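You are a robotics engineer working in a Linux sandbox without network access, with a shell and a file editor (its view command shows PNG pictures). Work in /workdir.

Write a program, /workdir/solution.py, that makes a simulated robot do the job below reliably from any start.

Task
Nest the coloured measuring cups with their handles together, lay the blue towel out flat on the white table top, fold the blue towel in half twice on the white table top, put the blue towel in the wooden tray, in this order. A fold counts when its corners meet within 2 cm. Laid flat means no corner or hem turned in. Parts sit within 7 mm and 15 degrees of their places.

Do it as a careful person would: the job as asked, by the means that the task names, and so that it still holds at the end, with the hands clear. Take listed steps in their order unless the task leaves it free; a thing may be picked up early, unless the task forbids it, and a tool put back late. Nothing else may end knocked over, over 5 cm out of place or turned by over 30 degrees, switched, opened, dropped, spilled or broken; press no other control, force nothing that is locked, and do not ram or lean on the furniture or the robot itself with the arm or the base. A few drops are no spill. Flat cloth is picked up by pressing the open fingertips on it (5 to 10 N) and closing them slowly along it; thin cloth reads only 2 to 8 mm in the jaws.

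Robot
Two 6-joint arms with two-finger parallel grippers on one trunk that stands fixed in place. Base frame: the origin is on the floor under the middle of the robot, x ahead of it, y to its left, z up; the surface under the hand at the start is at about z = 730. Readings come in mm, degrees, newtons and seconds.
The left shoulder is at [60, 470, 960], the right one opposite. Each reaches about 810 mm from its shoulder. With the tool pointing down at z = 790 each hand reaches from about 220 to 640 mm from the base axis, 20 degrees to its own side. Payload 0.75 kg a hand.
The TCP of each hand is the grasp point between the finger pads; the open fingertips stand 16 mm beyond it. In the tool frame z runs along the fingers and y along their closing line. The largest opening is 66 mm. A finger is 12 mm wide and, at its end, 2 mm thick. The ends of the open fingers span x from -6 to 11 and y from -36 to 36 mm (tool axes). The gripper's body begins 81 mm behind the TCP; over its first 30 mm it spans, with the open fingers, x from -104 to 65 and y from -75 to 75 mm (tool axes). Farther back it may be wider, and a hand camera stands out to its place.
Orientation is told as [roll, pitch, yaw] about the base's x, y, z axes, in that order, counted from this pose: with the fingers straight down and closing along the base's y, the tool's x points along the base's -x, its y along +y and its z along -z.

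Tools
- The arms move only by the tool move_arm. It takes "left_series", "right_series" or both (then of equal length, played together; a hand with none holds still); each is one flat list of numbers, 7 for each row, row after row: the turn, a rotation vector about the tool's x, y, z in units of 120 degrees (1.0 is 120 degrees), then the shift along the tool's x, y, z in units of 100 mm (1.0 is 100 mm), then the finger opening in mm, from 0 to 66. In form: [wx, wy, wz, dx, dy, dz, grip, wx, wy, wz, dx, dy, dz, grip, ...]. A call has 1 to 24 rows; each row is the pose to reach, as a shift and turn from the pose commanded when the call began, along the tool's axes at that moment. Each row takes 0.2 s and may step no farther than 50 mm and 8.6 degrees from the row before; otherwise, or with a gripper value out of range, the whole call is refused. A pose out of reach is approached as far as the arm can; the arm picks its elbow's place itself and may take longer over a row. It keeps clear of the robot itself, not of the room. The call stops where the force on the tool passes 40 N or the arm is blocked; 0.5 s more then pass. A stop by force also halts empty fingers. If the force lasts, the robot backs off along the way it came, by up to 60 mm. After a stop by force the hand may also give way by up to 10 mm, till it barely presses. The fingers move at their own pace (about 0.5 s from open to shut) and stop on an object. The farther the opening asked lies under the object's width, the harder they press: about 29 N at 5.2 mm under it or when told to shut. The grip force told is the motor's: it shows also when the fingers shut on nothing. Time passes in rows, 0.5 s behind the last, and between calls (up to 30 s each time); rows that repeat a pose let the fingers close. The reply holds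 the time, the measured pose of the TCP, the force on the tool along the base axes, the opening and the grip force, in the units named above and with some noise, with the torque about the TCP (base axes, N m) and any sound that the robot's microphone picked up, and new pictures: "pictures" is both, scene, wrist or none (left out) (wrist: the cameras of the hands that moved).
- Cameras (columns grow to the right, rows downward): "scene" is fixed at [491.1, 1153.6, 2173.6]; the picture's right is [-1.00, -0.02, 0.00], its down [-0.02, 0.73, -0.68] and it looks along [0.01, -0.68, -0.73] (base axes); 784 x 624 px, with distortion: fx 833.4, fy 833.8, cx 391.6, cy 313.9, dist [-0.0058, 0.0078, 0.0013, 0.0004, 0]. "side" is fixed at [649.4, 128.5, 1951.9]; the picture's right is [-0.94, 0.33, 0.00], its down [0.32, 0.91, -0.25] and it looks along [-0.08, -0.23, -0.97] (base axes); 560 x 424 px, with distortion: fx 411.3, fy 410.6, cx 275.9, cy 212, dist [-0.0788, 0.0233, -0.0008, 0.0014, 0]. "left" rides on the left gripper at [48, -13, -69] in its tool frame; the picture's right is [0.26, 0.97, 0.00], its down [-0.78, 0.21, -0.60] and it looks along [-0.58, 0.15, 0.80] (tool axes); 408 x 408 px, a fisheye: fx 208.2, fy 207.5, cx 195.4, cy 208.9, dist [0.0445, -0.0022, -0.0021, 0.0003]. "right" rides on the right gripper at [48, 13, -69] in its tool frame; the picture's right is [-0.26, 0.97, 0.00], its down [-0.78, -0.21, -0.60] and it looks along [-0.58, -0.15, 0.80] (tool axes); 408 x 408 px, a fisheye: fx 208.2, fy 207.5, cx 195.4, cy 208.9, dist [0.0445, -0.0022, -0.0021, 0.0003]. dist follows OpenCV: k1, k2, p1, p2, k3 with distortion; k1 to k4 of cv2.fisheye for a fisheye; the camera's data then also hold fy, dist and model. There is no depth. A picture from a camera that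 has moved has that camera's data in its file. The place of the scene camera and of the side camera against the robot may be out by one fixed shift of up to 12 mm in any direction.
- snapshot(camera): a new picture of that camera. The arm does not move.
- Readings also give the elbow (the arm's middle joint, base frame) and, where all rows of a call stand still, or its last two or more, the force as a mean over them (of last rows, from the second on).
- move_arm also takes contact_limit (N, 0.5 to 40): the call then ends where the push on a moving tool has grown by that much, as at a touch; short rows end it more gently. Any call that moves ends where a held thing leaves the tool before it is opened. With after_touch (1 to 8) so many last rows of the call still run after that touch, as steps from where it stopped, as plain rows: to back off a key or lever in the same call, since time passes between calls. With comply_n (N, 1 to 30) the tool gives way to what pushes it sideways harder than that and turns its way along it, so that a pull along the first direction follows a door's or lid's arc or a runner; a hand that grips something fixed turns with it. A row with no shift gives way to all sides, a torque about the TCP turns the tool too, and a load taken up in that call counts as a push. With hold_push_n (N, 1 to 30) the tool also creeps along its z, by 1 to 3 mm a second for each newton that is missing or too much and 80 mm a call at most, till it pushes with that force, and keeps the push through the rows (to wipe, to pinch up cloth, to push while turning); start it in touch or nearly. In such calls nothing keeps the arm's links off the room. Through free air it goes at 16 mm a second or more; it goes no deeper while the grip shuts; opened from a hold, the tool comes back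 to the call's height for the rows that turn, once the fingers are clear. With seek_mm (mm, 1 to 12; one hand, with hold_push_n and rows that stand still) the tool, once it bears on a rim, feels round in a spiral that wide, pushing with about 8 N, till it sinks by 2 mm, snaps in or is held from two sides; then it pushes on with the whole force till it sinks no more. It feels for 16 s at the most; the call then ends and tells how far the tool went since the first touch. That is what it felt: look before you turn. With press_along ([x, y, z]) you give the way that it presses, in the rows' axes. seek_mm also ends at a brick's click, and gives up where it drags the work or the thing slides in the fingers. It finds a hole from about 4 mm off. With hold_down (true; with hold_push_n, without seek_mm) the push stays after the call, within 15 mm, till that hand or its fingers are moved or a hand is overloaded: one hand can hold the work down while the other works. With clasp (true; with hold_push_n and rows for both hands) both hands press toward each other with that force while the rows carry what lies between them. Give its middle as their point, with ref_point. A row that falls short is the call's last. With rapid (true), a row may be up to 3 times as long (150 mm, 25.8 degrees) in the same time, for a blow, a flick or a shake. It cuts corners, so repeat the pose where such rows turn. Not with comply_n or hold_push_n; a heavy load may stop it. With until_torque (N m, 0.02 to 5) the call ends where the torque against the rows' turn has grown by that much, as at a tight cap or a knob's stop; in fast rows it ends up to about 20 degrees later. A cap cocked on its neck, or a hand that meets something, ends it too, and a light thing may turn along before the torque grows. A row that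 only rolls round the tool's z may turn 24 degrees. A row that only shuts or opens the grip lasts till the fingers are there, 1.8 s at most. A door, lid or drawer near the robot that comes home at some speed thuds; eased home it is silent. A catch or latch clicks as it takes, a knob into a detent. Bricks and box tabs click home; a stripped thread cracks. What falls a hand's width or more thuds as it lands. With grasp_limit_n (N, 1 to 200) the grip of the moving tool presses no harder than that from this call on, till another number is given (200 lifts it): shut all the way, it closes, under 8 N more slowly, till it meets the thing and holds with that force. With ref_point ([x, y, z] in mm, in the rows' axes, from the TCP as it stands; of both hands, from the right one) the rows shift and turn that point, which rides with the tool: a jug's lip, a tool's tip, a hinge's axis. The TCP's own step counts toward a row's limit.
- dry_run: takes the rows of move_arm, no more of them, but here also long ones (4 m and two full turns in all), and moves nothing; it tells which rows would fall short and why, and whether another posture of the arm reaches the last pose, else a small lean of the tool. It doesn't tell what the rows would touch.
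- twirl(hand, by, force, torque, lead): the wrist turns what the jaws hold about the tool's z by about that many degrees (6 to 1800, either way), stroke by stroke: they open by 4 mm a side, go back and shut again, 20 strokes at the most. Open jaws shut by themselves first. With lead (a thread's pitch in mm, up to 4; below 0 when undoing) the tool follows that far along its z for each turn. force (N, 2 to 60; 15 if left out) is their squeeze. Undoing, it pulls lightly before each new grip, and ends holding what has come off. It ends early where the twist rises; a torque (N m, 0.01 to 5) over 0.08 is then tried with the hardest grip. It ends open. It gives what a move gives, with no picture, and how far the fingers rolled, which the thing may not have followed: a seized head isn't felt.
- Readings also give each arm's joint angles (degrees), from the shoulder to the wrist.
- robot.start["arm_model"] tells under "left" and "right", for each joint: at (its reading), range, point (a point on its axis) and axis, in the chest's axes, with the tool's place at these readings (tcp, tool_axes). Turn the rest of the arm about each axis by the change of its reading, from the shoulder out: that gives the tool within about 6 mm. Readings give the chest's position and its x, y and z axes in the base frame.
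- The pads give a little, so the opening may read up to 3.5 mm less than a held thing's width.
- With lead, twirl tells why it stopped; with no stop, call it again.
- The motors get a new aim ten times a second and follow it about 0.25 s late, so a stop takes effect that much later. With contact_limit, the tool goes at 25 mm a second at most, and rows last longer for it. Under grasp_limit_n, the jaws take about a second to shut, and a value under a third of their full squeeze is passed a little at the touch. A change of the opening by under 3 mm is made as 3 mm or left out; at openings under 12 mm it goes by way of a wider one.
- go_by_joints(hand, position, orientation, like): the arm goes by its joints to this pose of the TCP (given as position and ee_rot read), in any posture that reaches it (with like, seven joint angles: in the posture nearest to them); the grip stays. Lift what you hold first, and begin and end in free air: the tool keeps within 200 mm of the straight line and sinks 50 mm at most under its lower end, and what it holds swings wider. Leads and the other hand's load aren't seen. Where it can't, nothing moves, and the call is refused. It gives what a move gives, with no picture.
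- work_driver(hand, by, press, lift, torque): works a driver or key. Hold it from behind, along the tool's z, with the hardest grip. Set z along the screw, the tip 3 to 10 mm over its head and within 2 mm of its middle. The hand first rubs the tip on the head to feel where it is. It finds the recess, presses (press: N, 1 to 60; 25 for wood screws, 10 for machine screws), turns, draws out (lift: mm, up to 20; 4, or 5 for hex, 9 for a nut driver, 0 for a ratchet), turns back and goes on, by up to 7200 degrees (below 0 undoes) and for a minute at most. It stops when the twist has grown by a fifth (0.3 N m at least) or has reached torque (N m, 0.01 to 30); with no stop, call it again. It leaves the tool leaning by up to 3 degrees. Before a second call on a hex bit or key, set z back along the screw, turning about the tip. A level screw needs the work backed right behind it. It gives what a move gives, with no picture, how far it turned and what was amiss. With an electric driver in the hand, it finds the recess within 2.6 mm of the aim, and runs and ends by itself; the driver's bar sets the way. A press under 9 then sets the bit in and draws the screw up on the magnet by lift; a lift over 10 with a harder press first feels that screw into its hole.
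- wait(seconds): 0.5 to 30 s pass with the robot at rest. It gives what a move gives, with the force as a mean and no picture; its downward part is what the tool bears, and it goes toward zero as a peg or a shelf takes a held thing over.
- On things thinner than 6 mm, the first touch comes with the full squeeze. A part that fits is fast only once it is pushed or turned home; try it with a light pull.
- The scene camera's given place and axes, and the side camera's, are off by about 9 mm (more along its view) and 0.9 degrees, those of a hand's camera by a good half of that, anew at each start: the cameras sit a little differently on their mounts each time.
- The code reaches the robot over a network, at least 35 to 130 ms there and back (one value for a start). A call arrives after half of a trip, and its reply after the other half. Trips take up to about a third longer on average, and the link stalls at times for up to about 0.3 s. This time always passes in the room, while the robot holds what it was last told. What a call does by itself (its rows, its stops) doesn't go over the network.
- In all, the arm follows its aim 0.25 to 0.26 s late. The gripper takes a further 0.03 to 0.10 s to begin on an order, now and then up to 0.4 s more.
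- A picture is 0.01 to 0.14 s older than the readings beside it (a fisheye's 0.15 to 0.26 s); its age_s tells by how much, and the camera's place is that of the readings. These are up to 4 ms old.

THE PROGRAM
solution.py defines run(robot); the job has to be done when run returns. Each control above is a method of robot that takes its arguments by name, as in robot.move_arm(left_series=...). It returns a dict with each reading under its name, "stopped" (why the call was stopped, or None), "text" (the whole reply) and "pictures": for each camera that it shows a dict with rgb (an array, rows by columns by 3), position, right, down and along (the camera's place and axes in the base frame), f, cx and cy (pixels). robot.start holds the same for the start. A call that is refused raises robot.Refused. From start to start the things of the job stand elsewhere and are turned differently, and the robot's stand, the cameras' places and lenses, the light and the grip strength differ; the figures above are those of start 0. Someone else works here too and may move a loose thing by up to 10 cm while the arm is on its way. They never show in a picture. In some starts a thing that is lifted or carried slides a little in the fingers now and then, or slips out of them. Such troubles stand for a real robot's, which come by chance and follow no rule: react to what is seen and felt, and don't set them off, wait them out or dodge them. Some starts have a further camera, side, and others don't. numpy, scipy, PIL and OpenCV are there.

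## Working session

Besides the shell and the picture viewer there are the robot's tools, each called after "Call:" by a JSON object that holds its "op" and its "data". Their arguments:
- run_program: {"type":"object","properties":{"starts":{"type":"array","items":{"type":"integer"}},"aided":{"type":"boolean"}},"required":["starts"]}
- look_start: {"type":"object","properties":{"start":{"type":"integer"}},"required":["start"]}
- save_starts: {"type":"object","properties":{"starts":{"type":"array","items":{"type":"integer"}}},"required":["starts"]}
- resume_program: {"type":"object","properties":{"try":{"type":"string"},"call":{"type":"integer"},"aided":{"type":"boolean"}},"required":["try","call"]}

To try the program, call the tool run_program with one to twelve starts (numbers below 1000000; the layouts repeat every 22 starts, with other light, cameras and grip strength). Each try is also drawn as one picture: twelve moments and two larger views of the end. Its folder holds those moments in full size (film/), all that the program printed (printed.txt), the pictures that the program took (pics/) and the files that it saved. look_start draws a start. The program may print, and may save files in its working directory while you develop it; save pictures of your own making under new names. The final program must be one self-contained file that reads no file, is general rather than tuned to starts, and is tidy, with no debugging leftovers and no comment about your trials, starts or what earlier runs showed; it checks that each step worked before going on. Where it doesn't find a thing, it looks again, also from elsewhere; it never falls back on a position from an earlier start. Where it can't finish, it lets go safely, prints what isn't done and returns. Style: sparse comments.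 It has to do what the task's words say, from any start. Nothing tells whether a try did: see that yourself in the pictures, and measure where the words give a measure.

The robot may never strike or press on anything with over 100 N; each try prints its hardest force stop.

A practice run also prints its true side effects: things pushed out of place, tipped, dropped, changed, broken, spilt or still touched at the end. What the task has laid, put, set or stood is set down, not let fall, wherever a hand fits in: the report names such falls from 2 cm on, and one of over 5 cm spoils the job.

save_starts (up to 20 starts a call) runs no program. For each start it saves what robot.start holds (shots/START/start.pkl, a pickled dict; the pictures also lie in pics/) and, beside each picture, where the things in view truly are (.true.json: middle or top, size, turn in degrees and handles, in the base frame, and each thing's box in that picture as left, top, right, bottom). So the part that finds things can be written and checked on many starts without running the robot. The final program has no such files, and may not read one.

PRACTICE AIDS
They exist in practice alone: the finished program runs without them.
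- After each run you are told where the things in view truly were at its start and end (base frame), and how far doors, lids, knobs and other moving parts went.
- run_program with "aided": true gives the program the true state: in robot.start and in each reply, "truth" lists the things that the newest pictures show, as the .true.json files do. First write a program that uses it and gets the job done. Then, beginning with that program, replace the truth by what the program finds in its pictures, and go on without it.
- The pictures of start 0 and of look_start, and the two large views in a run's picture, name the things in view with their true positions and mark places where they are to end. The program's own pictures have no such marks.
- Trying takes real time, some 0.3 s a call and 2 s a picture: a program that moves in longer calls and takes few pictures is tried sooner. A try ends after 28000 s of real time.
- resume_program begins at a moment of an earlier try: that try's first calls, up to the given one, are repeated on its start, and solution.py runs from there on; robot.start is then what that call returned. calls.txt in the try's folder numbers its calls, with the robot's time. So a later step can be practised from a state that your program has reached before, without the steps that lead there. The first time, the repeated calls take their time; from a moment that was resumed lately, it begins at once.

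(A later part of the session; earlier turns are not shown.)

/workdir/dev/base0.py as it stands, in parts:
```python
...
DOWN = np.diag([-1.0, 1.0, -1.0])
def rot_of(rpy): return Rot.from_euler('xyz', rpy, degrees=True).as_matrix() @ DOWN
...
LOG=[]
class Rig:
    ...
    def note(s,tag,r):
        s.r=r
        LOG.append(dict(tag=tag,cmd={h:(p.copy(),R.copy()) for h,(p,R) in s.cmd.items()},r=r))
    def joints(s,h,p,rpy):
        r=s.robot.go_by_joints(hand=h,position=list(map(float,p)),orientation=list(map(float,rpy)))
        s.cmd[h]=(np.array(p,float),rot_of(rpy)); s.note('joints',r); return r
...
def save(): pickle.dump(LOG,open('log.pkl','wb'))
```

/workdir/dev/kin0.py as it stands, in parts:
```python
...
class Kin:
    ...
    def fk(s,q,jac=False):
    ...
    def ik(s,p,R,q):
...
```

View /workdir/tmp/m.png

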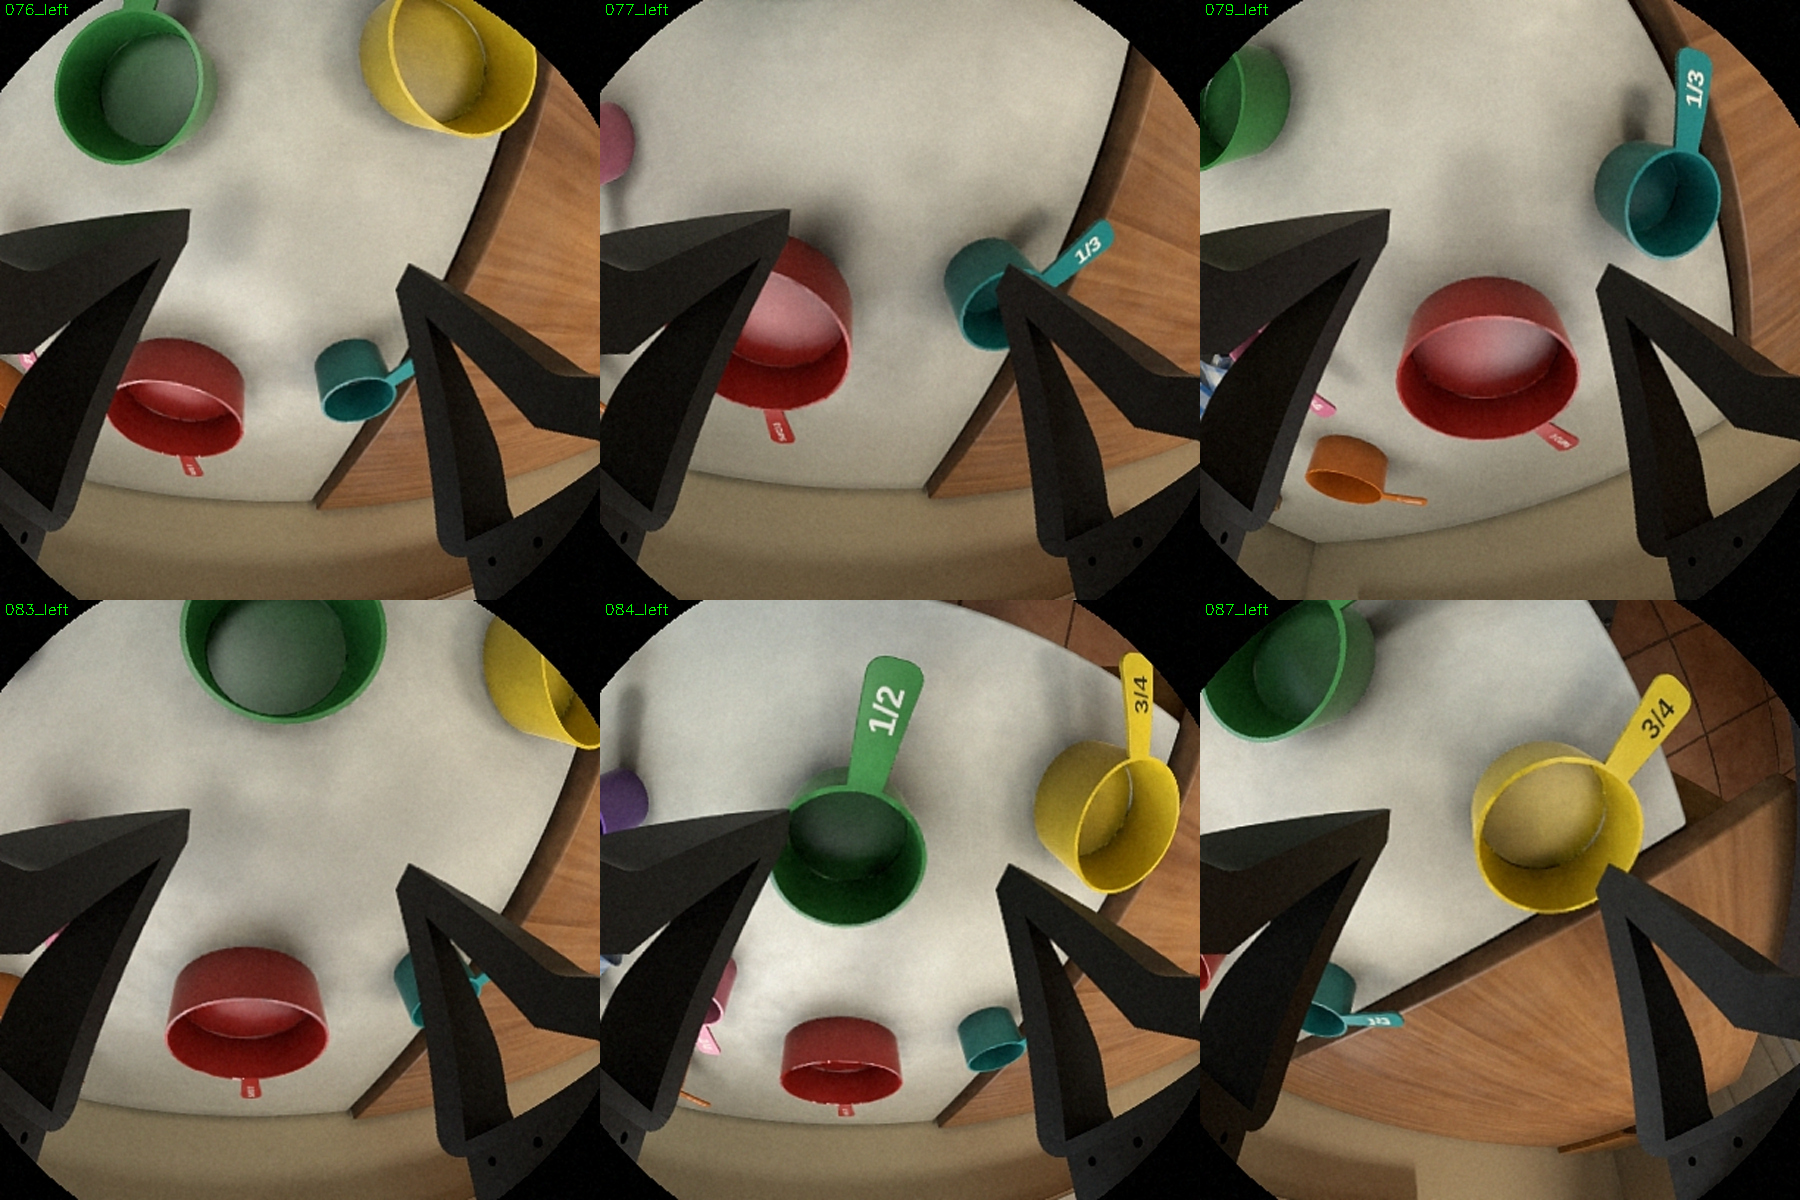

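```bash
cd /workdir; (cat dev/base0.py; cat dev/kin0.py; cat <<'E'
def qpath(g,h,k,qs,tag,**kw):
    p0,R0=g.cmd[h]; rows=[]; qa=g.qc[h]
    poses=[]
    for qb in qs:
        n=1
        while True:
            ps=[k.fk(qa+(qb-qa)*i/n) for i in range(n+1)]
            if all(np.linalg.norm(a[0]-b[0])<45 and Rot.from_matrix(a[1].T@b[1]).magnitude()<math.radians(8) for a,b in zip(ps,ps[1:])): break
            n+=1
        poses+=ps[1:]; qa=qb
    g.qc[h]=qa
    while poses:
        part,poses=poses[:24],poses[24:]
        p0,R0=g.cmd[h]; rows=[]
        for p,R in part: rows+=[*(Rot.from_matrix(R0.T@R).as_rotvec(degrees=True)/120),*(R0.T@(p-p0)/100),g.grip[h]]
        r=g.robot.move_arm(**{h+'_series':[float(x) for x in rows]},**({} if poses else kw))
        g.cmd[h]=part[-1]
        if r['stopped']: print(r['stopped'])
    g.note(tag,r); LOG[-1]['hand']=h; LOG[-1]['qc']=qa.copy()
def pose_for(h,p,yaw,tilt):
    sh=np.array([60,470 if h=='left' else -470]); a=math.atan2(p[1]-sh[1],p[0]-sh[0])
    return Rot.from_rotvec(np.array([math.sin(a),-math.cos(a),0])*tilt,degrees=True).as_matrix()@Rot.from_euler('z',math.degrees(a)+yaw,degrees=True).as_matrix()@DOWN
def run(robot):
    g=Rig(robot); g.note('start',robot.start); g.qc={}
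    K={h:Kin(robot.start['arm_model'][h],np.array([0,0,960.])) for h in('left','right')}
    park={'left':[350,400,1000],'right':[350,-400,1000]}
    for h in park:
        g.joints(h,park[h],[0,0,0]); g.qc[h]=K[h].ik(*g.cmd[h],K[h].at)
    P={'left':[([330,250,880],0,0),([400,180,880],60,0),([480,120,880],-60,0),([560,150,880],0,20),([620,120,880],-80,35),([400,50,880],100,10),([330,0,880],30,10),([450,150,980],0,0),([560,20,870],140,35),([420,200,880],-140,0),([400,180,880],0,-20)],
       'right':[([400,-150,890],30,0),([480,-130,890],-30,0),([350,-50,880],0,0),([560,-100,880],0,25),([450,20,880],-70,30),([400,-100,980],0,0),([600,-100,880],100,30),([380,-60,880],-120,0)]}
    D=np.array([2,5,4,3,3,3.])
    for h in P:
        k=K[h]
        for p,yaw,tilt in P[h]:
            q0=np.array([40,30,80,0,70,0.]); 
            q=k.ik(np.array(p,float),pose_for(h,p,0,tilt),q0)
            q=q+np.array([0,0,0,0,0,yaw if h=='left' else -yaw])
            for sg in (1,-1):
                d=D*sg
                if q[2]-d[2]<3: continue
                qpath(g,h,k,[q-d,q-d,q-d*.5,q,q,q],f'dir{sg}',pictures='wrist')
        qpath(g,h,k,[k.ik(np.array(park[h],float),DOWN,k.at)],'park')
    r=robot.snapshot(camera='scene'); g.note('scene',r)
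    save()
E
) > solution.py
```

```text
(no output)
```

Call:
{"op": "run_program", "data": {"starts": [0,1,2,7], "aided": true}}

```text
start 0: the program ran to its end; ended at 138 s after 47 calls; force stops 0; side effects: none; picture: runs/004_start0/film.png
truly, at the start (base frame, mm): plastic measure middle [636.0, 111.0, 753.0], turned 6.0 degrees; plastic measure middle [681.0, -105.0, 753.0], turned 37.0 degrees; plastic measure middle [308.0, 231.0, 753.0], turned -155.0 degrees; plastic measure middle [350.0, 98.0, 752.0], turned 174.0 degrees; plastic measure middle [545.0, 270.0, 752.0], turned 146.0 degrees; plastic measure middle [519.0, -9.0, 752.0], turned -3.0 degrees; plastic measure middle [337.0, -41.0, 751.0], turned 172.0 degrees; blue towel middle [505.0, -223.0, 758.0], its own corners [[544.0, -225.0, 731.0], [477.0, -349.0, 731.0], [553.0, -265.0, 731.0], [487.0, -93.0, 731.0]], 18% lying open; white table top top [595.0, -190.0, 730.0], turned 90.0 degrees; wooden tray top [555.0, -499.0, 736.0], turned -93.0 degrees
truly, at the end (base frame, mm): plastic measure middle [626.0, 118.0, 753.0], turned 7.0 degrees; plastic measure middle [681.0, -105.0, 753.0], turned 37.0 degrees; plastic measure middle [308.0, 231.0, 753.0], turned -155.0 degrees; plastic measure middle [350.0, 98.0, 752.0], turned 174.0 degrees; plastic measure middle [545.0, 270.0, 752.0], turned 146.0 degrees; plastic measure middle [516.0, -21.0, 752.0], turned -35.0 degrees; plastic measure middle [337.0, -41.0, 751.0], turned 172.0 degrees; blue towel middle [505.0, -223.0, 758.0], its own corners [[544.0, -225.0, 731.0], [477.0, -349.0, 731.0], [553.0, -265.0, 731.0], [487.0, -93.0, 731.0]], 18% lying open; white table top top [595.0, -190.0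, 730.0], turned 90.0 degrees; wooden tray top [555.0, -499.0, 736.0], turned -93.0 degrees; wooden tray middle [555.0, -499.0, 745.0], turned -93.0 degrees

start 1: the program ran to its end; ended at 135 s after 47 calls; force stops 0; side effects: none; picture: runs/004_start1/film.png
truly, at the start (base frame, mm): plastic measure middle [562.0, 172.0, 753.0], turned 1.0 degrees; plastic measure middle [588.0, -56.0, 753.0], turned -36.0 degrees; plastic measure middle [315.0, 281.0, 753.0], turned -166.0 degrees; plastic measure middle [297.0, 159.0, 752.0], turned -167.0 degrees; plastic measure middle [556.0, 286.0, 752.0], turned 0.0 degrees; plastic measure middle [425.0, 26.0, 752.0], turned -162.0 degrees; plastic measure middle [309.0, -50.0, 751.0], turned -97.0 degrees; blue towel middle [446.0, -221.0, 761.0], its own corners [[499.0, -212.0, 731.0], [408.0, -329.0, 731.0], [486.0, -277.0, 738.0], [429.0, -83.0, 731.0]], 19% lying open; white table top top [545.0, -140.0, 730.0], turned 90.0 degrees; wooden tray top [493.0, -441.0, 736.0], turned -82.0 degrees
truly, at the end (base frame, mm): plastic measure middle [562.0, 172.0, 753.0], turned 1.0 degrees; plastic measure middle [588.0, -56.0, 753.0], turned -36.0 degrees; plastic measure middle [315.0, 281.0, 753.0], turned -166.0 degrees; plastic measure middle [297.0, 159.0, 752.0], turned -167.0 degrees; plastic measure middle [556.0, 286.0, 752.0], turned 0.0 degrees; plastic measure middle [425.0, 26.0, 752.0], turned -162.0 degrees; plastic measure middle [309.0, -50.0, 751.0], turned -97.0 degrees; blue towel middle [446.0, -221.0, 761.0], its own corners [[499.0, -212.0, 731.0], [408.0, -329.0, 731.0], [486.0, -277.0, 738.0], [429.0, -83.0, 731.0]], 19% lying open; white table top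 top [545.0, -140.0, 730.0], turned 90.0 degrees; wooden tray top [493.0, -441.0, 736.0], turned -82.0 degrees; wooden tray middle [493.0, -441.0, 745.0], turned -82.0 degrees

start 2: the program crashed; ended at 3 s after 3 calls; force stops 0; side effects: none; picture: runs/004_start2/film.png
truly, at the start (base frame, mm): plastic measure middle [507.0, 167.0, 753.0], turned -7.0 degrees; plastic measure middle [549.0, -22.0, 753.0], turned 13.0 degrees; plastic measure middle [387.0, 332.0, 753.0], turned 59.0 degrees; plastic measure middle [316.0, 174.0, 752.0], turned 150.0 degrees; plastic measure middle [666.0, 244.0, 752.0], turned 97.0 degrees; plastic measure middle [394.0, 38.0, 752.0], turned -157.0 degrees; plastic measure middle [284.0, 15.0, 751.0], turned -67.0 degrees; blue towel middle [430.0, -224.0, 759.0], its own corners [[491.0, -216.0, 733.0], [394.0, -338.0, 731.0], [469.0, -304.0, 767.0], [406.0, -92.0, 731.0]], 19% lying open; white table top top [545.0, -140.0, 730.0], turned 90.0 degrees; wooden tray top [526.0, -454.0, 736.0], turned -91.0 degrees
truly, at the end (base frame, mm): plastic measure middle [507.0, 167.0, 753.0], turned -7.0 degrees; plastic measure middle [549.0, -22.0, 753.0], turned 13.0 degrees; plastic measure middle [387.0, 332.0, 753.0], turned 59.0 degrees; plastic measure middle [316.0, 174.0, 752.0], turned 150.0 degrees; plastic measure middle [666.0, 244.0, 752.0], turned 97.0 degrees; plastic measure middle [394.0, 38.0, 752.0], turned -157.0 degrees; plastic measure middle [284.0, 15.0, 751.0], turned -67.0 degrees; blue towel middle [430.0, -224.0, 759.0], its own corners [[491.0, -216.0, 733.0], [394.0, -338.0, 731.0], [469.0, -304.0, 767.0], [406.0, -92.0, 731.0]], 19% lying open; white table top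 top [545.0, -140.0, 730.0], turned 90.0 degrees; wooden tray top [526.0, -454.0, 736.0], turned -91.0 degrees; wooden tray middle [526.0, -454.0, 745.0], turned -91.0 degrees
Traceback (most recent call last):
  File "solution.py", line 99, in run
    qpath(g,h,k,[q-d,q-d,q-d*.5,q,q,q],f'dir{sg}',pictures='wrist')
    ~~~~~^^^^^^^^^^^^^^^^^^^^^^^^^^^^^^^^^^^^^^^^^^^^^^^^^^^^^^^^^^
  File "solution.py", line 74, in qpath
    r=g.robot.move_arm(**{h+'_series':[float(x) for x in rows]},**({} if poses else kw))
Refused: 66.1 is not a number from 0 to 66

start 7: the program ran to its end; ended at 133 s after 47 calls; force stops 0; side effects: none; picture: runs/004_start7/film.png
truly, at the start (base frame, mm): plastic measure middle [573.0, 156.0, 753.0], turned 4.0 degrees; plastic measure middle [605.0, -103.0, 753.0], turned 71.0 degrees; plastic measure middle [325.0, 277.0, 753.0], turned -171.0 degrees; plastic measure middle [347.0, 168.0, 752.0], turned -177.0 degrees; plastic measure middle [720.0, 292.0, 752.0], turned -2.0 degrees; plastic measure middle [364.0, -17.0, 752.0], turned -92.0 degrees; plastic measure middle [276.0, 47.0, 751.0], turned -48.0 degrees; blue towel middle [396.0, -190.0, 765.0], its own corners [[444.0, -178.0, 731.0], [382.0, -300.0, 731.0], [457.0, -229.0, 794.0], [344.0, -58.0, 741.0]], 19% lying open; white table top top [545.0, -140.0, 730.0], turned 90.0 degrees; wooden tray top [398.0, -456.0, 736.0], turned -89.0 degrees; wooden tray middle [398.0, -456.0, 745.0], turned -89.0 degrees
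truly, at the end (base frame, mm): plastic measure middle [573.0, 156.0, 753.0], turned 4.0 degrees; plastic measure middle [607.0, -104.0, 753.0], turned 71.0 degrees; plastic measure middle [325.0, 277.0, 753.0], turned -171.0 degrees; plastic measure middle [347.0, 168.0, 752.0], turned -177.0 degrees; plastic measure middle [720.0, 292.0, 752.0], turned -2.0 degrees; plastic measure middle [364.0, -17.0, 752.0], turned -92.0 degrees; plastic measure middle [276.0, 47.0, 751.0], turned -48.0 degrees; blue towel middle [393.0, -189.0, 761.0], its own corners [[444.0, -177.0, 731.0], [382.0, -300.0, 731.0], [450.0, -229.0, 791.0], [350.0, -59.0, 736.0]], 19% lying open; white table top top [545.0, -140.0, 730.0], turned 90.0 degrees; wooden tray top [398.0, -456.0, 736.0], turned -89.0 degrees; wooden tray middle [398.0, -456.0, 745.0], turned -89.0 degrees
```

```bash
cd /workdir; cat > tmp/an2.py <<'E'
import sys; sys.path.insert(0,'dev')
from base0 import *; from kin0 import *
import pickle
np.set_printoptions(precision=2,suppress=True,linewidth=200)
for s in (0,1,7):
  L=pickle.load(open(f'runs/004_start{s}/log.pkl','rb'))
  st=L[0]['r']; K={h:Kin(st['arm_model'][h],np.array([0,0,960.])) for h in('left','right')}
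  print('start',s)
  prev=None
  for e in L:
    if not e['tag'].startswith('dir'): continue
    r=e['r']; h=e['hand']; k=K[h]; q=np.array(r[h+'_joint angles'])[J]
    p,R,Jm=k.fk(q,True); F=np.r_[r[h+'_mean force'],np.array(r[h+'_torque'])]
    Jr=Jm.copy(); Jr[:3]*=180/math.pi/1000
    tau=Jr.T@F
    if e['tag']=='dir1': prev=(q-e['qc'],tau); continue
    print(h[0],e['qc'].round(0),'lo',prev[0],'hi',q-e['qc'],'K',(tau-prev[1])/(q-e['qc']-prev[0]))
E
python3 tmp/an2.py
```

```text
start 0
l [ 39.   8. 116.   0.  56.  -0.] lo [ 0.23 -0.46  0.46 -0.1  -0.34  0.35] hi [ 0.33  1.64  0.96 -0.    0.46  0.55] K [3.2  0.82 2.4  2.27 0.24 0.25]
l [40. 24. 92.  0. 64. 60.] lo [-0.16  0.57 -0.14 -0.1  -0.37 -0.25] hi [-0.06  2.37  0.46  0.2   0.43 -0.05] K [0.48 1.16 1.87 0.25 0.08 0.2 ]
l [ 40.  44.  56.   0.  80. -60.] lo [-0.11 -0.26  0.8   0.1  -0.48 -0.35] hi [-0.11  3.04  0.5   0.2   0.22 -0.35] K [  inf  0.82 -5.41  0.93  0.48   inf]
l [33. 40. 67.  0. 54. -0.] lo [-0.12  0.35  0.33 -0.   -0.32 -0.15] hi [0.08 2.75 0.93 0.3  0.28 0.05] K [-0.21  1.22  2.92  0.38  0.74  0.35]
l [ 32.  46.  60.   0.  39. -80.] lo [-0.21  0.38  0.2   0.1  -0.02 -0.55] hi [ 0.19  2.98  0.8  -0.2   0.18  0.15] K [ 0.96  1.25  3.13 -0.56  3.3   0.13]
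l [ 51.  35.  73.   0.  62. 100.] lo [-0.31  0.44  0.18 -0.1  -0.26 -0.05] hi [ 0.09  2.44  0.78  0.2   0.34 -0.05] K [0.39 1.3  2.23 0.39 0.37  inf]
l [60. 35. 73.  0. 62. 30.] lo [-0.22  0.61 -0.32 -0.   -0.22 -0.25] hi [-0.02  2.51  1.08 -0.    0.08 -0.15] K [ 0.29  1.37  1.16  -inf  1.44 -0.31]
l [39. 31. 61.  0. 89. -0.] lo [-0.07  0.52 -0.25 -0.   -0.01  0.05] hi [-0.07  2.32  0.95  0.1   0.19 -0.05] K [ inf 1.18 0.96 0.97 0.38 0.2 ]
l [ 42.  50.  55.   0.  41. 140.] lo [ 0.01  0.21  0.32 -0.6   0.13  0.45] hi [ 0.21  3.01  0.62 -0.    0.43  0.55] K [0.85 1.02 4.88 0.22 1.12 0.87]
l [  37.   25.   91.    0.   65. -140.] lo [-0.17  0.03 -0.15 -0.1   0.18  0.05] hi [0.03 2.43 0.75 0.2  0.08 0.25] K [ 0.83  0.91  1.39  0.65 -1.46  0.24]
l [40. 38. 71.  0. 92. -0.] lo [-0.06  0.48  0.14 -0.3  -0.47 -0.05] hi [ 0.34  2.38  0.94 -0.    0.03  0.15] K [ 0.06  1.17  1.29  0.6  -0.27  0.09]
r [ 43.  27.  85.   0.  68. -30.] lo [-0.37  0.21  0.03 -0.1  -0.2  -0.56] hi [-0.27  2.81  0.33  0.1   0.   -0.46] K [ 1.49  0.79  2.43  0.58 -1.4   0.5 ]
r [39. 42. 58.  0. 80. 30.] lo [-0.1   0.13  0.37 -0.2  -0.16  0.04] hi [ 0.    2.53  0.97  0.1  -0.06 -0.06] K [-0.08  0.83  0.48 -0.05 -6.41 -0.43]
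r [55. 36. 71.  0. 73. -0.] lo [-0.28  0.57 -0.06 -0.    0.13 -0.36] hi [0.22 2.27 1.34 0.3  0.03 0.34] K [-0.    1.13  0.62  0.4   1.7   0.05]
r [37. 43. 62.  0. 50. -0.] lo [ 0.09 -0.05  0.7  -0.1  -0.2   0.14] hi [ 0.29  3.15  0.6  -0.3   0.3   0.74] K [  1.6    1.06 -19.04  -0.84   0.95   0.09]
r [51. 41. 67. -0. 42. 70.] lo [-0.09  0.01  0.45  0.1  -0.32 -0.06] hi [ 0.11  2.91  0.75  0.   -0.02  0.24] K [ 0.14  1.1   6.15 -1.61  1.8   0.4 ]
r [47. 30. 61.  0. 88. -0.] lo [-0.13  0.41  0.12 -0.1  -0.18  0.05] hi [0.07 3.01 0.22 0.2  0.42 0.05] K [ 0.41  0.9  13.54  0.54  0.04   inf]
r [  34.   48.   55.   -0.   48. -100.] lo [-0.02  0.51 -0.21 -0.1  -0.16 -0.16] hi [ 0.18  3.01  0.79 -0.2   0.34  0.34] K [ 0.94  1.15  1.24 -1.34  0.32  0.09]
r [ 52.  38.  68.   0.  74. 120.] lo [-0.33  0.42  0.01 -0.   -0.19 -0.16] hi [ 0.17  2.72  1.11  0.1  -0.09  0.04] K [0.5  0.96 0.94 1.78 0.31 0.2 ]
start 1
l [ 39.   8. 116.  -0.  56.  -0.] lo [-0.08 -0.29  0.28 -0.2  -0.13 -0.16] hi [ 0.22  1.91  0.78 -0.1   0.17  0.64] K [0.34 0.84 2.39 2.02 0.65 0.12]
l [40. 24. 92. -0. 64. 60.] lo [-0.07 -0.05  0.18 -0.2  -0.27  0.04] hi [0.23 2.35 0.38 0.   0.53 0.34] K [0.47 0.85 5.82 1.29 0.17 0.35]
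l [ 40.  44.  56.  -0.  80. -60.] lo [-0.11  0.83 -0.49 -0.1   0.52 -0.26] hi [-0.11  2.73  0.91  0.2   0.02  0.04] K [-inf 1.08 0.21 0.36 1.26 0.05]
l [33. 40. 67. -0. 54. -0.] lo [-0.12  0.43 -0.14  0.   -0.03 -0.35] hi [0.18 2.83 0.56 0.   0.27 0.05] K [0.51 1.09 1.72  inf 0.57 0.18]
l [ 32.  46.  60.  -0.  39. -80.] lo [-0.31  0.66 -0.06  0.3   0.46 -0.55] hi [-0.01  3.06  0.64  0.3   0.36  0.05] K [0.5  1.02 0.64  inf 2.11 0.16]
l [ 51.  35.  73.  -0.  62. 100.] lo [-0.11  0.42  0.3  -0.1  -0.46 -0.06] hi [-0.01  2.42  1.2  -0.1  -0.26  0.34] K [-0.29  1.37  1.65   inf  0.83  0.12]
l [60. 35. 73. -0. 62. 30.] lo [ 0.07  0.19  0.4  -0.4  -0.42  0.14] hi [0.37 2.29 1.1  0.2  0.38 0.34] K [-0.12  1.24  1.96  0.11  0.24  0.32]
l [39. 31. 61. -0. 89. -0.] lo [-0.07  0.31 -0.25 -0.1  -0.21 -0.16] hi [ 0.23  2.41  1.05 -0.1   0.09  0.44] K [-0.36  1.04  0.9    inf  0.31  0.08]
l [ 42.  50.  55.  -0.  41. 140.] lo [ 0.11  0.48  0.26 -0.5  -0.28  0.35] hi [ 0.11  2.88  0.76 -0.1   0.42  0.35] K [ inf 1.38 3.97 0.26 0.93  inf]
l [  37.   25.   91.   -0.   65. -140.] lo [-0.08  0.31 -0.33 -0.2  -0.02  0.14] hi [ 0.32  2.61  0.47 -0.1   0.18  0.54] K [0.56 0.93 1.42 2.08 0.09 0.2 ]
l [40. 38. 71.  0. 92. -0.] lo [-0.27 -0.03  0.04 -0.2  -0.16 -0.56] hi [0.13 2.67 0.64 0.1  0.14 0.34] K [ 0.19  0.76  1.5   0.53 -0.52  0.04]
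r [ 43.  27.  85.   0.  68. -30.] lo [-0.17  0.11  0.22 -0.1  -0.48 -0.36] hi [ 0.43  2.11  0.92 -0.    0.52  0.44] K [0.16 1.27 3.07 1.01 0.69 0.04]
r [39. 42. 58.  0. 80. 30.] lo [-0.2   0.54 -0.35 -0.2  -0.04 -0.16] hi [ 0.1   2.94  0.35 -0.    0.46  0.14] K [-0.08  1.1   2.67  0.73  1.19  0.21]
r [55. 36. 71.  0. 73. -0.] lo [-0.08  0.28  0.42 -0.   -0.55 -0.16] hi [0.32 2.48 0.82 0.1  0.05 0.04] K [-0.11  1.12  5.04  0.3   1.11  0.34]
r [37. 43. 62. -0. 50. -0.] lo [-0.21  0.25  0.37  0.1  -0.37 -0.16] hi [ 0.09  2.65  1.17 -0.1   0.23  0.24] K [ 1.2   1.36  2.95 -0.55  1.67  0.01]
r [51. 41. 67. -0. 42. 70.] lo [-0.19  0.32  0.13 -0.1  -0.2  -0.26] hi [ 0.31  2.92  0.63 -0.2   0.2   0.64] K [ 0.17  1.16  4.79 -0.67  2.44  0.02]
r [47. 30. 62.  0. 88. -0.] lo [-0.22  0.32 -0.41 -0.   -0.06 -0.16] hi [0.08 2.52 0.59 0.1  0.64 0.24] K [0.94 1.16 2.12 2.01 1.09 0.18]
r [  34.   48.   55.   -0.   48. -100.] lo [-0.22  0.42  0.06  0.   -0.13 -0.26] hi [0.18 2.92 0.46 0.   0.77 0.14] K [1.01 1.41 6.6   inf 1.19 0.24]
r [ 52.  38.  68.   0.  74. 120.] lo [-0.13  0.23  0.59 -0.   -0.07 -0.26] hi [-0.03  2.23  1.29 -0.    0.03  0.24] K [0.5  1.11 1.76  inf 2.58 0.03]
start 7
l [ 39.   8. 116.  -0.  56.  -0.] lo [-0.07  0.22 -0.24 -0.1  -0.23  0.05] hi [0.43 1.92 0.76 0.1  0.17 0.45] K [0.3  1.29 1.56 1.23 0.83 0.25]
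l [40. 24. 92. -0. 64. 60.] lo [ 0.34  0.25 -0.34 -0.3  -0.07  0.45] hi [0.04 2.45 0.56 0.1  0.53 0.35] K [-0.17  1.09  1.85  0.33  0.69 -0.37]
l [ 40.  44.  56.  -0.  80. -60.] lo [-0.    0.14  0.48 -0.2  -0.57 -0.15] hi [ 0.1   3.04  0.58 -0.1   0.23  0.25] K [ 0.14  1.01 18.99  1.25  0.49  0.17]
l [33. 40. 67. -0. 54. -0.] lo [-0.12  0.24  0.04 -0.3  -0.22 -0.25] hi [0.08 3.04 0.74 0.   0.28 0.25] K [-0.35  1.02  2.87  0.19  1.48  0.1 ]
l [ 32.  46.  60.  -0.  39. -80.] lo [-0.1   0.27  0.31 -0.19 -0.53  0.04] hi [-0.    2.67  1.31  0.11 -0.13 -0.06] K [-1.04  1.4   1.86  0.44  1.46 -1.04]
l [ 51.  35.  73.  -0.  62. 100.] lo [ 0.19  0.03  0.38 -0.4  -0.36  0.05] hi [ 0.39  2.73  0.98 -0.1   0.14  0.55] K [-0.5   1.11  3.5   0.27  1.13  0.09]
l [60. 35. 73. -0. 62. 30.] lo [-0.12 -0.    0.17 -0.2  -0.22 -0.05] hi [-0.02  2.7   0.47  0.    0.48 -0.15] K [ 1.27  1.02  6.27  1.    0.83 -1.02]
l [39. 31. 61. -0. 89. -0.] lo [-0.27  0.33 -0.37 -0.3  -0.2  -0.15] hi [0.13 2.63 1.03 0.   0.1  0.35] K [0.45 1.07 1.27 0.68 1.6  0.09]
l [ 42.  50.  55.  -0.  41. 140.] lo [ 0.01  0.7  -0.57 -0.09  0.13 -0.06] hi [ 0.11  2.9   1.23 -0.29  0.03  0.64] K [ 2.26  1.52  1.26 -0.82 -8.82  0.13]
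l [  37.   25.   91.   -0.   65. -140.] lo [-0.07  0.42 -0.05  0.1  -0.42 -0.35] hi [-0.07  2.72  0.15  0.1   0.48 -0.05] K [-inf 0.99 8.67  inf 0.55 0.2 ]
l [40. 38. 71. -0. 92. -0.] lo [-0.06  0.29  0.02 -0.2  -0.05 -0.05] hi [0.04 2.89 0.22 0.1  0.45 0.05] K [-0.37  0.82  4.73 -0.07 -0.31  0.28]
r [ 43.  27.  85.   0.  68. -30.] lo [-0.06  0.   -0.08 -0.3   0.33  0.14] hi [-0.06  2.1   1.02  0.1   0.53  0.14] K [ inf 1.18 1.4  0.33 1.38  inf]
r [39. 42. 58.  0. 80. 30.] lo [-0.09  0.34 -0.15  0.1  -0.14 -0.16] hi [0.11 2.94 0.05 0.2  0.56 0.14] K [-0.33  0.91  5.81  0.75  0.14  0.13]
r [55. 36. 71.  0. 73. -0.] lo [-0.17  0.27 -0.17 -0.3  -0.05 -0.06] hi [ 0.23  2.87  1.03  0.1  -0.15  0.24] K [ 0.15  1.01  1.55  0.36 -4.35  0.26]
r [37. 43. 62.  0. 50. -0.] lo [-0.    0.35 -0.23 -0.4   0.23  0.25] hi [0.1  2.75 1.27 0.1  0.03 0.25] K [ 1.1   1.52  1.86  0.22 -5.56   inf]
r [51. 41. 67.  0. 42. 70.] lo [-0.28  0.11  0.34 -0.   -0.09 -0.15] hi [ 0.22  2.81  0.94 -0.2   0.41  0.35] K [ 0.01  1.32  4.52 -0.45  2.15  0.12]
r [47. 30. 62.  0. 88. -0.] lo [ 0.08  0.31  0.3  -0.3  -0.56 -0.26] hi [ 0.08  2.71  1.1  -0.1  -0.06  0.04] K [  inf  1.18  2.63  0.89  1.19 -0.05]
r [  34.   48.   55.    0.   48. -100.] lo [-0.22  0.41  0.27 -0.   -0.03 -0.25] hi [ 0.18  3.01  0.67 -0.2   0.37  0.05] K [ 0.42  1.11  3.98 -0.42  1.17  0.07]
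r [ 52.  38.  68.   0.  74. 120.] lo [-0.03  0.52  0.1  -0.2  -0.07 -0.06] hi [-0.03  2.22  1.6   0.2  -0.17  0.24] K [  inf  1.4   0.91  0.08 -2.02 -0.  ]/workdir/tmp/an2.py:17: RuntimeWarning: divide by zero encountered in divide
  print(h[0],e['qc'].round(0),'lo',prev[0],'hi',q-e['qc'],'K',(tau-prev[1])/(q-e['qc']-prev[0]))
```

```bash
cd /workdir; cat > tmp/an3.py <<'E'
import sys; sys.path.insert(0,'dev')
from base0 import *; from kin0 import *
import pickle
np.set_printoptions(precision=2,suppress=True,linewidth=200)
for s in (0,):
  L=pickle.load(open(f'runs/004_start{s}/log.pkl','rb'))
  st=L[0]['r']; K={h:Kin(st['arm_model'][h],np.array([0,0,960.])) for h in('left','right')}
  for e in L[:26]:
    if not e['tag'].startswith('dir'): continue
    r=e['r']; h=e['hand']; k=K[h]; q=np.array(r[h+'_joint angles'])[J]
    qr=k.ik(np.array(r[h+'_position']),rot_of(r[h+'_ee_rot']),q)
    p,R,Jm=k.fk(q,True); F=np.r_[r[h+'_mean force'],np.array(r[h+'_torque'])]
    Jr=Jm.copy(); Jr[:3]*=180/math.pi/1000
    tau=Jr.T@F
    print(e['tag'].ljust(6),r['t'],'e',q-e['qc'],'qr-q',qr-q,'tau',tau, 'dp',np.array(r[h+'_position'])-e['cmd'][h][0])
L=pickle.load(open('runs/003_start0/log.pkl','rb'))
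st=L[0]['r']; k=Kin(st['arm_model']['left'],np.array([0,0,960.]))
for e in L[4:24]+L[-14:]:
    r=e['r']; h='left'; q=np.array(r['left_joint angles'])[J]; qc=k.ik(*e['cmd']['left'],q)
    p,R,Jm=k.fk(q,True); F=np.r_[r[h+'_ft_force'],np.array(r[h+'_torque'])]
    Jr=Jm.copy(); Jr[:3]*=180/math.pi/1000
    print(e['tag'],'e',q-qc,'tau',Jr.T@F)
E
python3 tmp/an3.py
```

```text
dir1   6.0 e [ 0.23 -0.46  0.46 -0.1  -0.34  0.35] qr-q [-0.   -0.02  0.04 -0.02 -0.07 -0.08] tau [-0.15 -0.67 -0.52 -0.13 -0.11 -0.04] dp [-1.5 -0.1  0.8]
dir-1  8.0 e [ 0.33  1.64  0.96 -0.    0.46  0.55] qr-q [ 0.08 -0.02 -0.03 -0.08 -0.    0.08] tau [0.17 1.05 0.68 0.1  0.09 0.01] dp [ -9.2   4.7 -13.5]
dir1   11.3 e [-0.16  0.57 -0.14 -0.1  -0.37 -0.25] qr-q [ 0.04 -0.02 -0.05 -0.01  0.03  0.04] tau [-0.02 -0.89 -0.7  -0.03 -0.18 -0.01] dp [ 1.97 -0.02 -3.4 ]
dir-1  13.3 e [-0.06  2.37  0.46  0.2   0.43 -0.05] qr-q [-0.01 -0.04  0.02  0.07 -0.01 -0.12] tau [ 0.03  1.19  0.43  0.05 -0.11  0.03] dp [ -6.23   4.88 -20.1 ]
dir1   18.3 e [-0.11 -0.26  0.8   0.1  -0.48 -0.35] qr-q [-0.03  0.01 -0.04 -0.   -0.02 -0.  ] tau [-0.14 -1.09 -0.88 -0.1  -0.37 -0.03] dp [-0.37  1.58 -1.6 ]
dir-1  20.4 e [-0.11  3.04  0.5   0.2   0.22 -0.35] qr-q [ 0.04  0.02 -0.01  0.02  0.09 -0.  ] tau [-0.11  1.62  0.75 -0.01 -0.04 -0.  ] dp [ -6.57   5.28 -31.4 ]
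dir1   24.4 e [-0.12  0.35  0.33 -0.   -0.32 -0.15] qr-q [-0.04 -0.02 -0.02 -0.02 -0.01 -0.06] tau [ 0.13 -1.21 -0.91 -0.01 -0.33 -0.04] dp [ 0.2  1.9 -4.9]
dir-1  26.9 e [0.08 2.75 0.93 0.3  0.28 0.05] qr-q [-0.   -0.05 -0.03 -0.03 -0.08  0.08] tau [0.09 1.71 0.84 0.1  0.11 0.03] dp [ -9.    3.9 -33.4]
dir1   31.2 e [-0.21  0.38  0.2   0.1  -0.02 -0.55] qr-q [-0.   -0.05 -0.03 -0.06 -0.    0.  ] tau [-0.28 -1.37 -0.92 -0.11 -0.4  -0.07] dp [ 0.24  2.58 -5.07]
dir-1  33.8 e [ 0.19  2.98  0.8  -0.2   0.18  0.15] qr-q [-0.01 -0.    0.01 -0.04  0.03 -0.04] tau [0.11 1.87 0.96 0.06 0.26 0.02] dp [ -8.86   3.68 -40.07]
dir1   40.4 e [-0.31  0.44  0.18 -0.1  -0.26 -0.05] qr-q [ 0.06  0.04 -0.11 -0.03  0.04  0.09] tau [-0.1  -1.   -0.44 -0.04 -0.04 -0.03] dp [ 1.96  1.96 -4.8 ]
dir-1  42.4 e [ 0.09  2.44  0.78  0.2   0.34 -0.05] qr-q [ 0.02 -0.03  0.1   0.07 -0.02  0.02] tau [0.05 1.6  0.89 0.08 0.18 0.05] dp [ -7.54   6.36 -27.5 ]
dir1   46.3 e [-0.22  0.61 -0.32 -0.   -0.22 -0.25] qr-q [ 0.06 -0.02  0.06 -0.09 -0.08  0.07] tau [-0.06 -1.04 -0.84 -0.02 -0.35 -0.02] dp [ 2.38 -0.4  -3.9 ]
dir-1  48.4 e [-0.02  2.51  1.08 -0.    0.08 -0.15] qr-q [-0.07 -0.06  0.02 -0.   -0.07  0.03] tau [-0.01  1.56  0.79 -0.02  0.08 -0.05] dp [ -4.12   8.9  -28.9 ]
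dir1   51.4 e [-0.07  0.52 -0.25 -0.   -0.01  0.05] qr-q [-0.01 -0.03  0.05  0.   -0.08  0.04] tau [-0.   -0.64 -0.44 -0.04 -0.16  0.  ] dp [ 1.4 -0.2 -3.3]
dir-1  53.5 e [-0.07  2.32  0.95  0.1   0.19 -0.05] qr-q [ 0.09  0.07 -0.01  0.   -0.02  0.04] tau [ 0.14  1.49  0.71  0.05 -0.08 -0.02] dp [ -3.3   2.  -25.8]
dir1   60.0 e [ 0.01  0.21  0.32 -0.6   0.13  0.45] qr-q [ 0.05 -0.02 -0.   -0.07 -0.03  0.03] tau [-0.13 -0.88 -0.29 -0.05 -0.04 -0.02] dp [-0.92  1.84 -4.58]
dir-1  62.6 e [ 0.21  3.01  0.62 -0.    0.43  0.55] qr-q [ 0.02 -0.05  0.05  0.06 -0.13 -0.1 ] tau [0.04 1.98 1.18 0.08 0.3  0.06] dp [ -8.92   4.34 -39.78]
dir1   72.2 e [-0.17  0.03 -0.15 -0.1   0.18  0.05] qr-q [ 0.06 -0.    0.06 -0.03  0.01  0.06] tau [ 0.03 -0.82 -0.6  -0.08 -0.16 -0.04] dp [0.63 1.14 0.2 ]
dir-1  74.3 e [0.03 2.43 0.75 0.2  0.08 0.25] qr-q [-0.   -0.02  0.03  0.1  -0.06 -0.03] tau [ 0.2   1.37  0.65  0.11 -0.02  0.01] dp [ -7.47   4.14 -22.3 ]
dir1   79.5 e [-0.06  0.48  0.14 -0.3  -0.47 -0.05] qr-q [ 0.01  0.01 -0.08 -0.03  0.01 -0.04] tau [ 0.01 -0.89 -0.45 -0.09 -0.02 -0.04] dp [ 1.4  0.9 -4.6]
dir-1  81.6 e [ 0.34  2.38  0.94 -0.    0.03  0.15] qr-q [-0.06  0.   -0.08  0.06  0.02 -0.02] tau [ 0.04  1.34  0.58  0.09 -0.16 -0.02] dp [ -7.8   3.6 -21.5]
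go e [ 0.2   0.17 -0.07  0.07  0.47  0.07] tau [-0.05 -1.24 -0.92  0.01 -0.07  0.02]
step0 e [0.26 0.19 0.4  0.07 0.18 0.22] tau [ 0.26 -0.52  0.67  0.19  0.82  0.03]
step0 e [ 0.41  0.22  0.87  0.07 -0.02  0.28] tau [-0.06  0.61  2.22 -0.01  1.32 -0.  ]
step0 e [ 0.27  0.24  0.85  0.07 -0.32  0.13] tau [-0.    0.8   2.49  0.01  1.4   0.03]
step0 e [ 0.32  0.36  0.63  0.07 -0.12  0.18] tau [0.29 0.76 2.24 0.16 1.22 0.03]
step0 e [ 0.27  0.37  0.61  0.07 -0.12  0.13] tau [ 0.39  0.49  1.93  0.15  1.09 -0.02]
step0 e [ 0.22  0.29  0.7   0.07 -0.12  0.09] tau [-0.03  0.44  1.94  0.01  1.14  0.01]
step0 e [ 0.07  0.57  0.21  0.07  0.08 -0.07] tau [-0.21  0.2   0.93 -0.06  0.6  -0.01]
step0 e [-0.08  0.86 -0.27  0.07  0.38 -0.22] tau [-0.   -0.72 -1.09  0.02 -0.41 -0.  ]
step0 e [-0.13  1.24 -0.15 -0.03  0.38 -0.27] tau [-0.18 -0.88 -1.56 -0.07 -0.67 -0.02]
step0 e [-0.09  1.52 -0.23 -0.03  0.38 -0.12] tau [-0.03 -0.26 -1.26  0.01 -0.73 -0.  ]
step0 e [-0.14  1.79 -0.2  -0.03  0.38 -0.18] tau [-0.15 -0.42 -1.7  -0.08 -0.97 -0.03]
step0 e [-0.1   1.97 -0.17 -0.03  0.27 -0.13] tau [ 0.12 -0.03 -1.5   0.04 -0.96 -0.04]
step0 e [-0.15  2.25 -0.24 -0.03  0.36 -0.19] tau [-0.52 -0.08 -1.96 -0.19 -1.3  -0.  ]
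step0 e [-0.11  2.52 -0.2  -0.03  0.35 -0.15] tau [-0.14  0.22 -2.16 -0.03 -1.58  0.03]
step0 e [-0.17  2.69 -0.16 -0.03  0.24 -0.21] tau [-0.21  0.11 -2.31 -0.07 -1.62  0.01]
step0 e [-0.13  2.66 -0.32 -0.03  0.33 -0.17] tau [-0.08 -0.43 -2.55 -0.   -1.57 -0.02]
step0 e [ 0.03  2.39  0.24 -0.03  0.14 -0.01] tau [ 0.42  0.65 -0.67  0.21 -0.68  0.02]
step0 e [ 0.19  2.02  0.6  -0.03 -0.05  0.15] tau [ 0.24  0.82  0.32  0.09 -0.16  0.01]
step0 e [ 0.25  1.75  0.66 -0.03 -0.04  0.21] tau [0.67 1.33 1.43 0.31 0.34 0.04]
view e [ 0.1   2.64  0.51 -0.03 -0.18 -0.04] tau [ 0.11  1.87  0.94  0.06 -0.3   0.01]
view e [ 0.    0.48 -0.11 -0.03  0.2   0.07] tau [ 0.21 -1.27 -0.93  0.08 -0.04 -0.  ]
view e [ 0.19  0.25  1.12  0.07 -0.4   0.15] tau [-0.05  1.19  2.85  0.05  1.94  0.04]
view e [0.18 0.64 0.34 0.01 0.08 0.43] tau [ 0.68 -0.42  0.21  0.31  0.49  0.04]
view e [-0.02  0.65  0.32 -0.16  0.01  0.21] tau [ 0.23 -0.06  0.44  0.15  0.53  0.03]
view e [-0.1   2.92 -0.18 -0.27  0.24 -0.07] tau [ 0.01 -0.42 -2.47 -0.01 -1.88 -0.  ]
view e [-0.08  2.52  0.41  0.07 -0.06 -0.13] tau [ 0.19  0.99 -0.38 -0.   -0.86 -0.03]
view e [-0.3   2.73 -0.06  0.16  0.01 -0.33] tau [-0.55 -0.18 -2.29 -0.25 -1.49 -0.02]
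view e [-0.1   2.55  0.11  0.25 -0.24 -0.73] tau [ 0.09  0.46 -1.19 -0.01 -1.07 -0.01]
view e [ 0.16  2.09 -0.03  0.04  0.05  0.04] tau [ 0.2   0.03 -2.28  0.09 -1.52 -0.  ]
view e [ 0.15  1.96  0.11  0.   -0.21  0.29] tau [ 0.44  0.16 -1.43  0.17 -0.87 -0.01]
view e [-0.08  2.16 -0.41 -0.15  0.22  0.24] tau [-0.14  0.6  -0.82 -0.13 -0.88 -0.03]
view e [-0.18  0.45  0.71 -0.1  -0.3  -0.23] tau [0.   1.24 2.75 0.03 1.54 0.01]
view e [ 0.09  1.99  0.88 -0.23 -0.1  -0.  ] tau [ 0.61  1.31  1.17 -0.1   0.46 -0.01]
```

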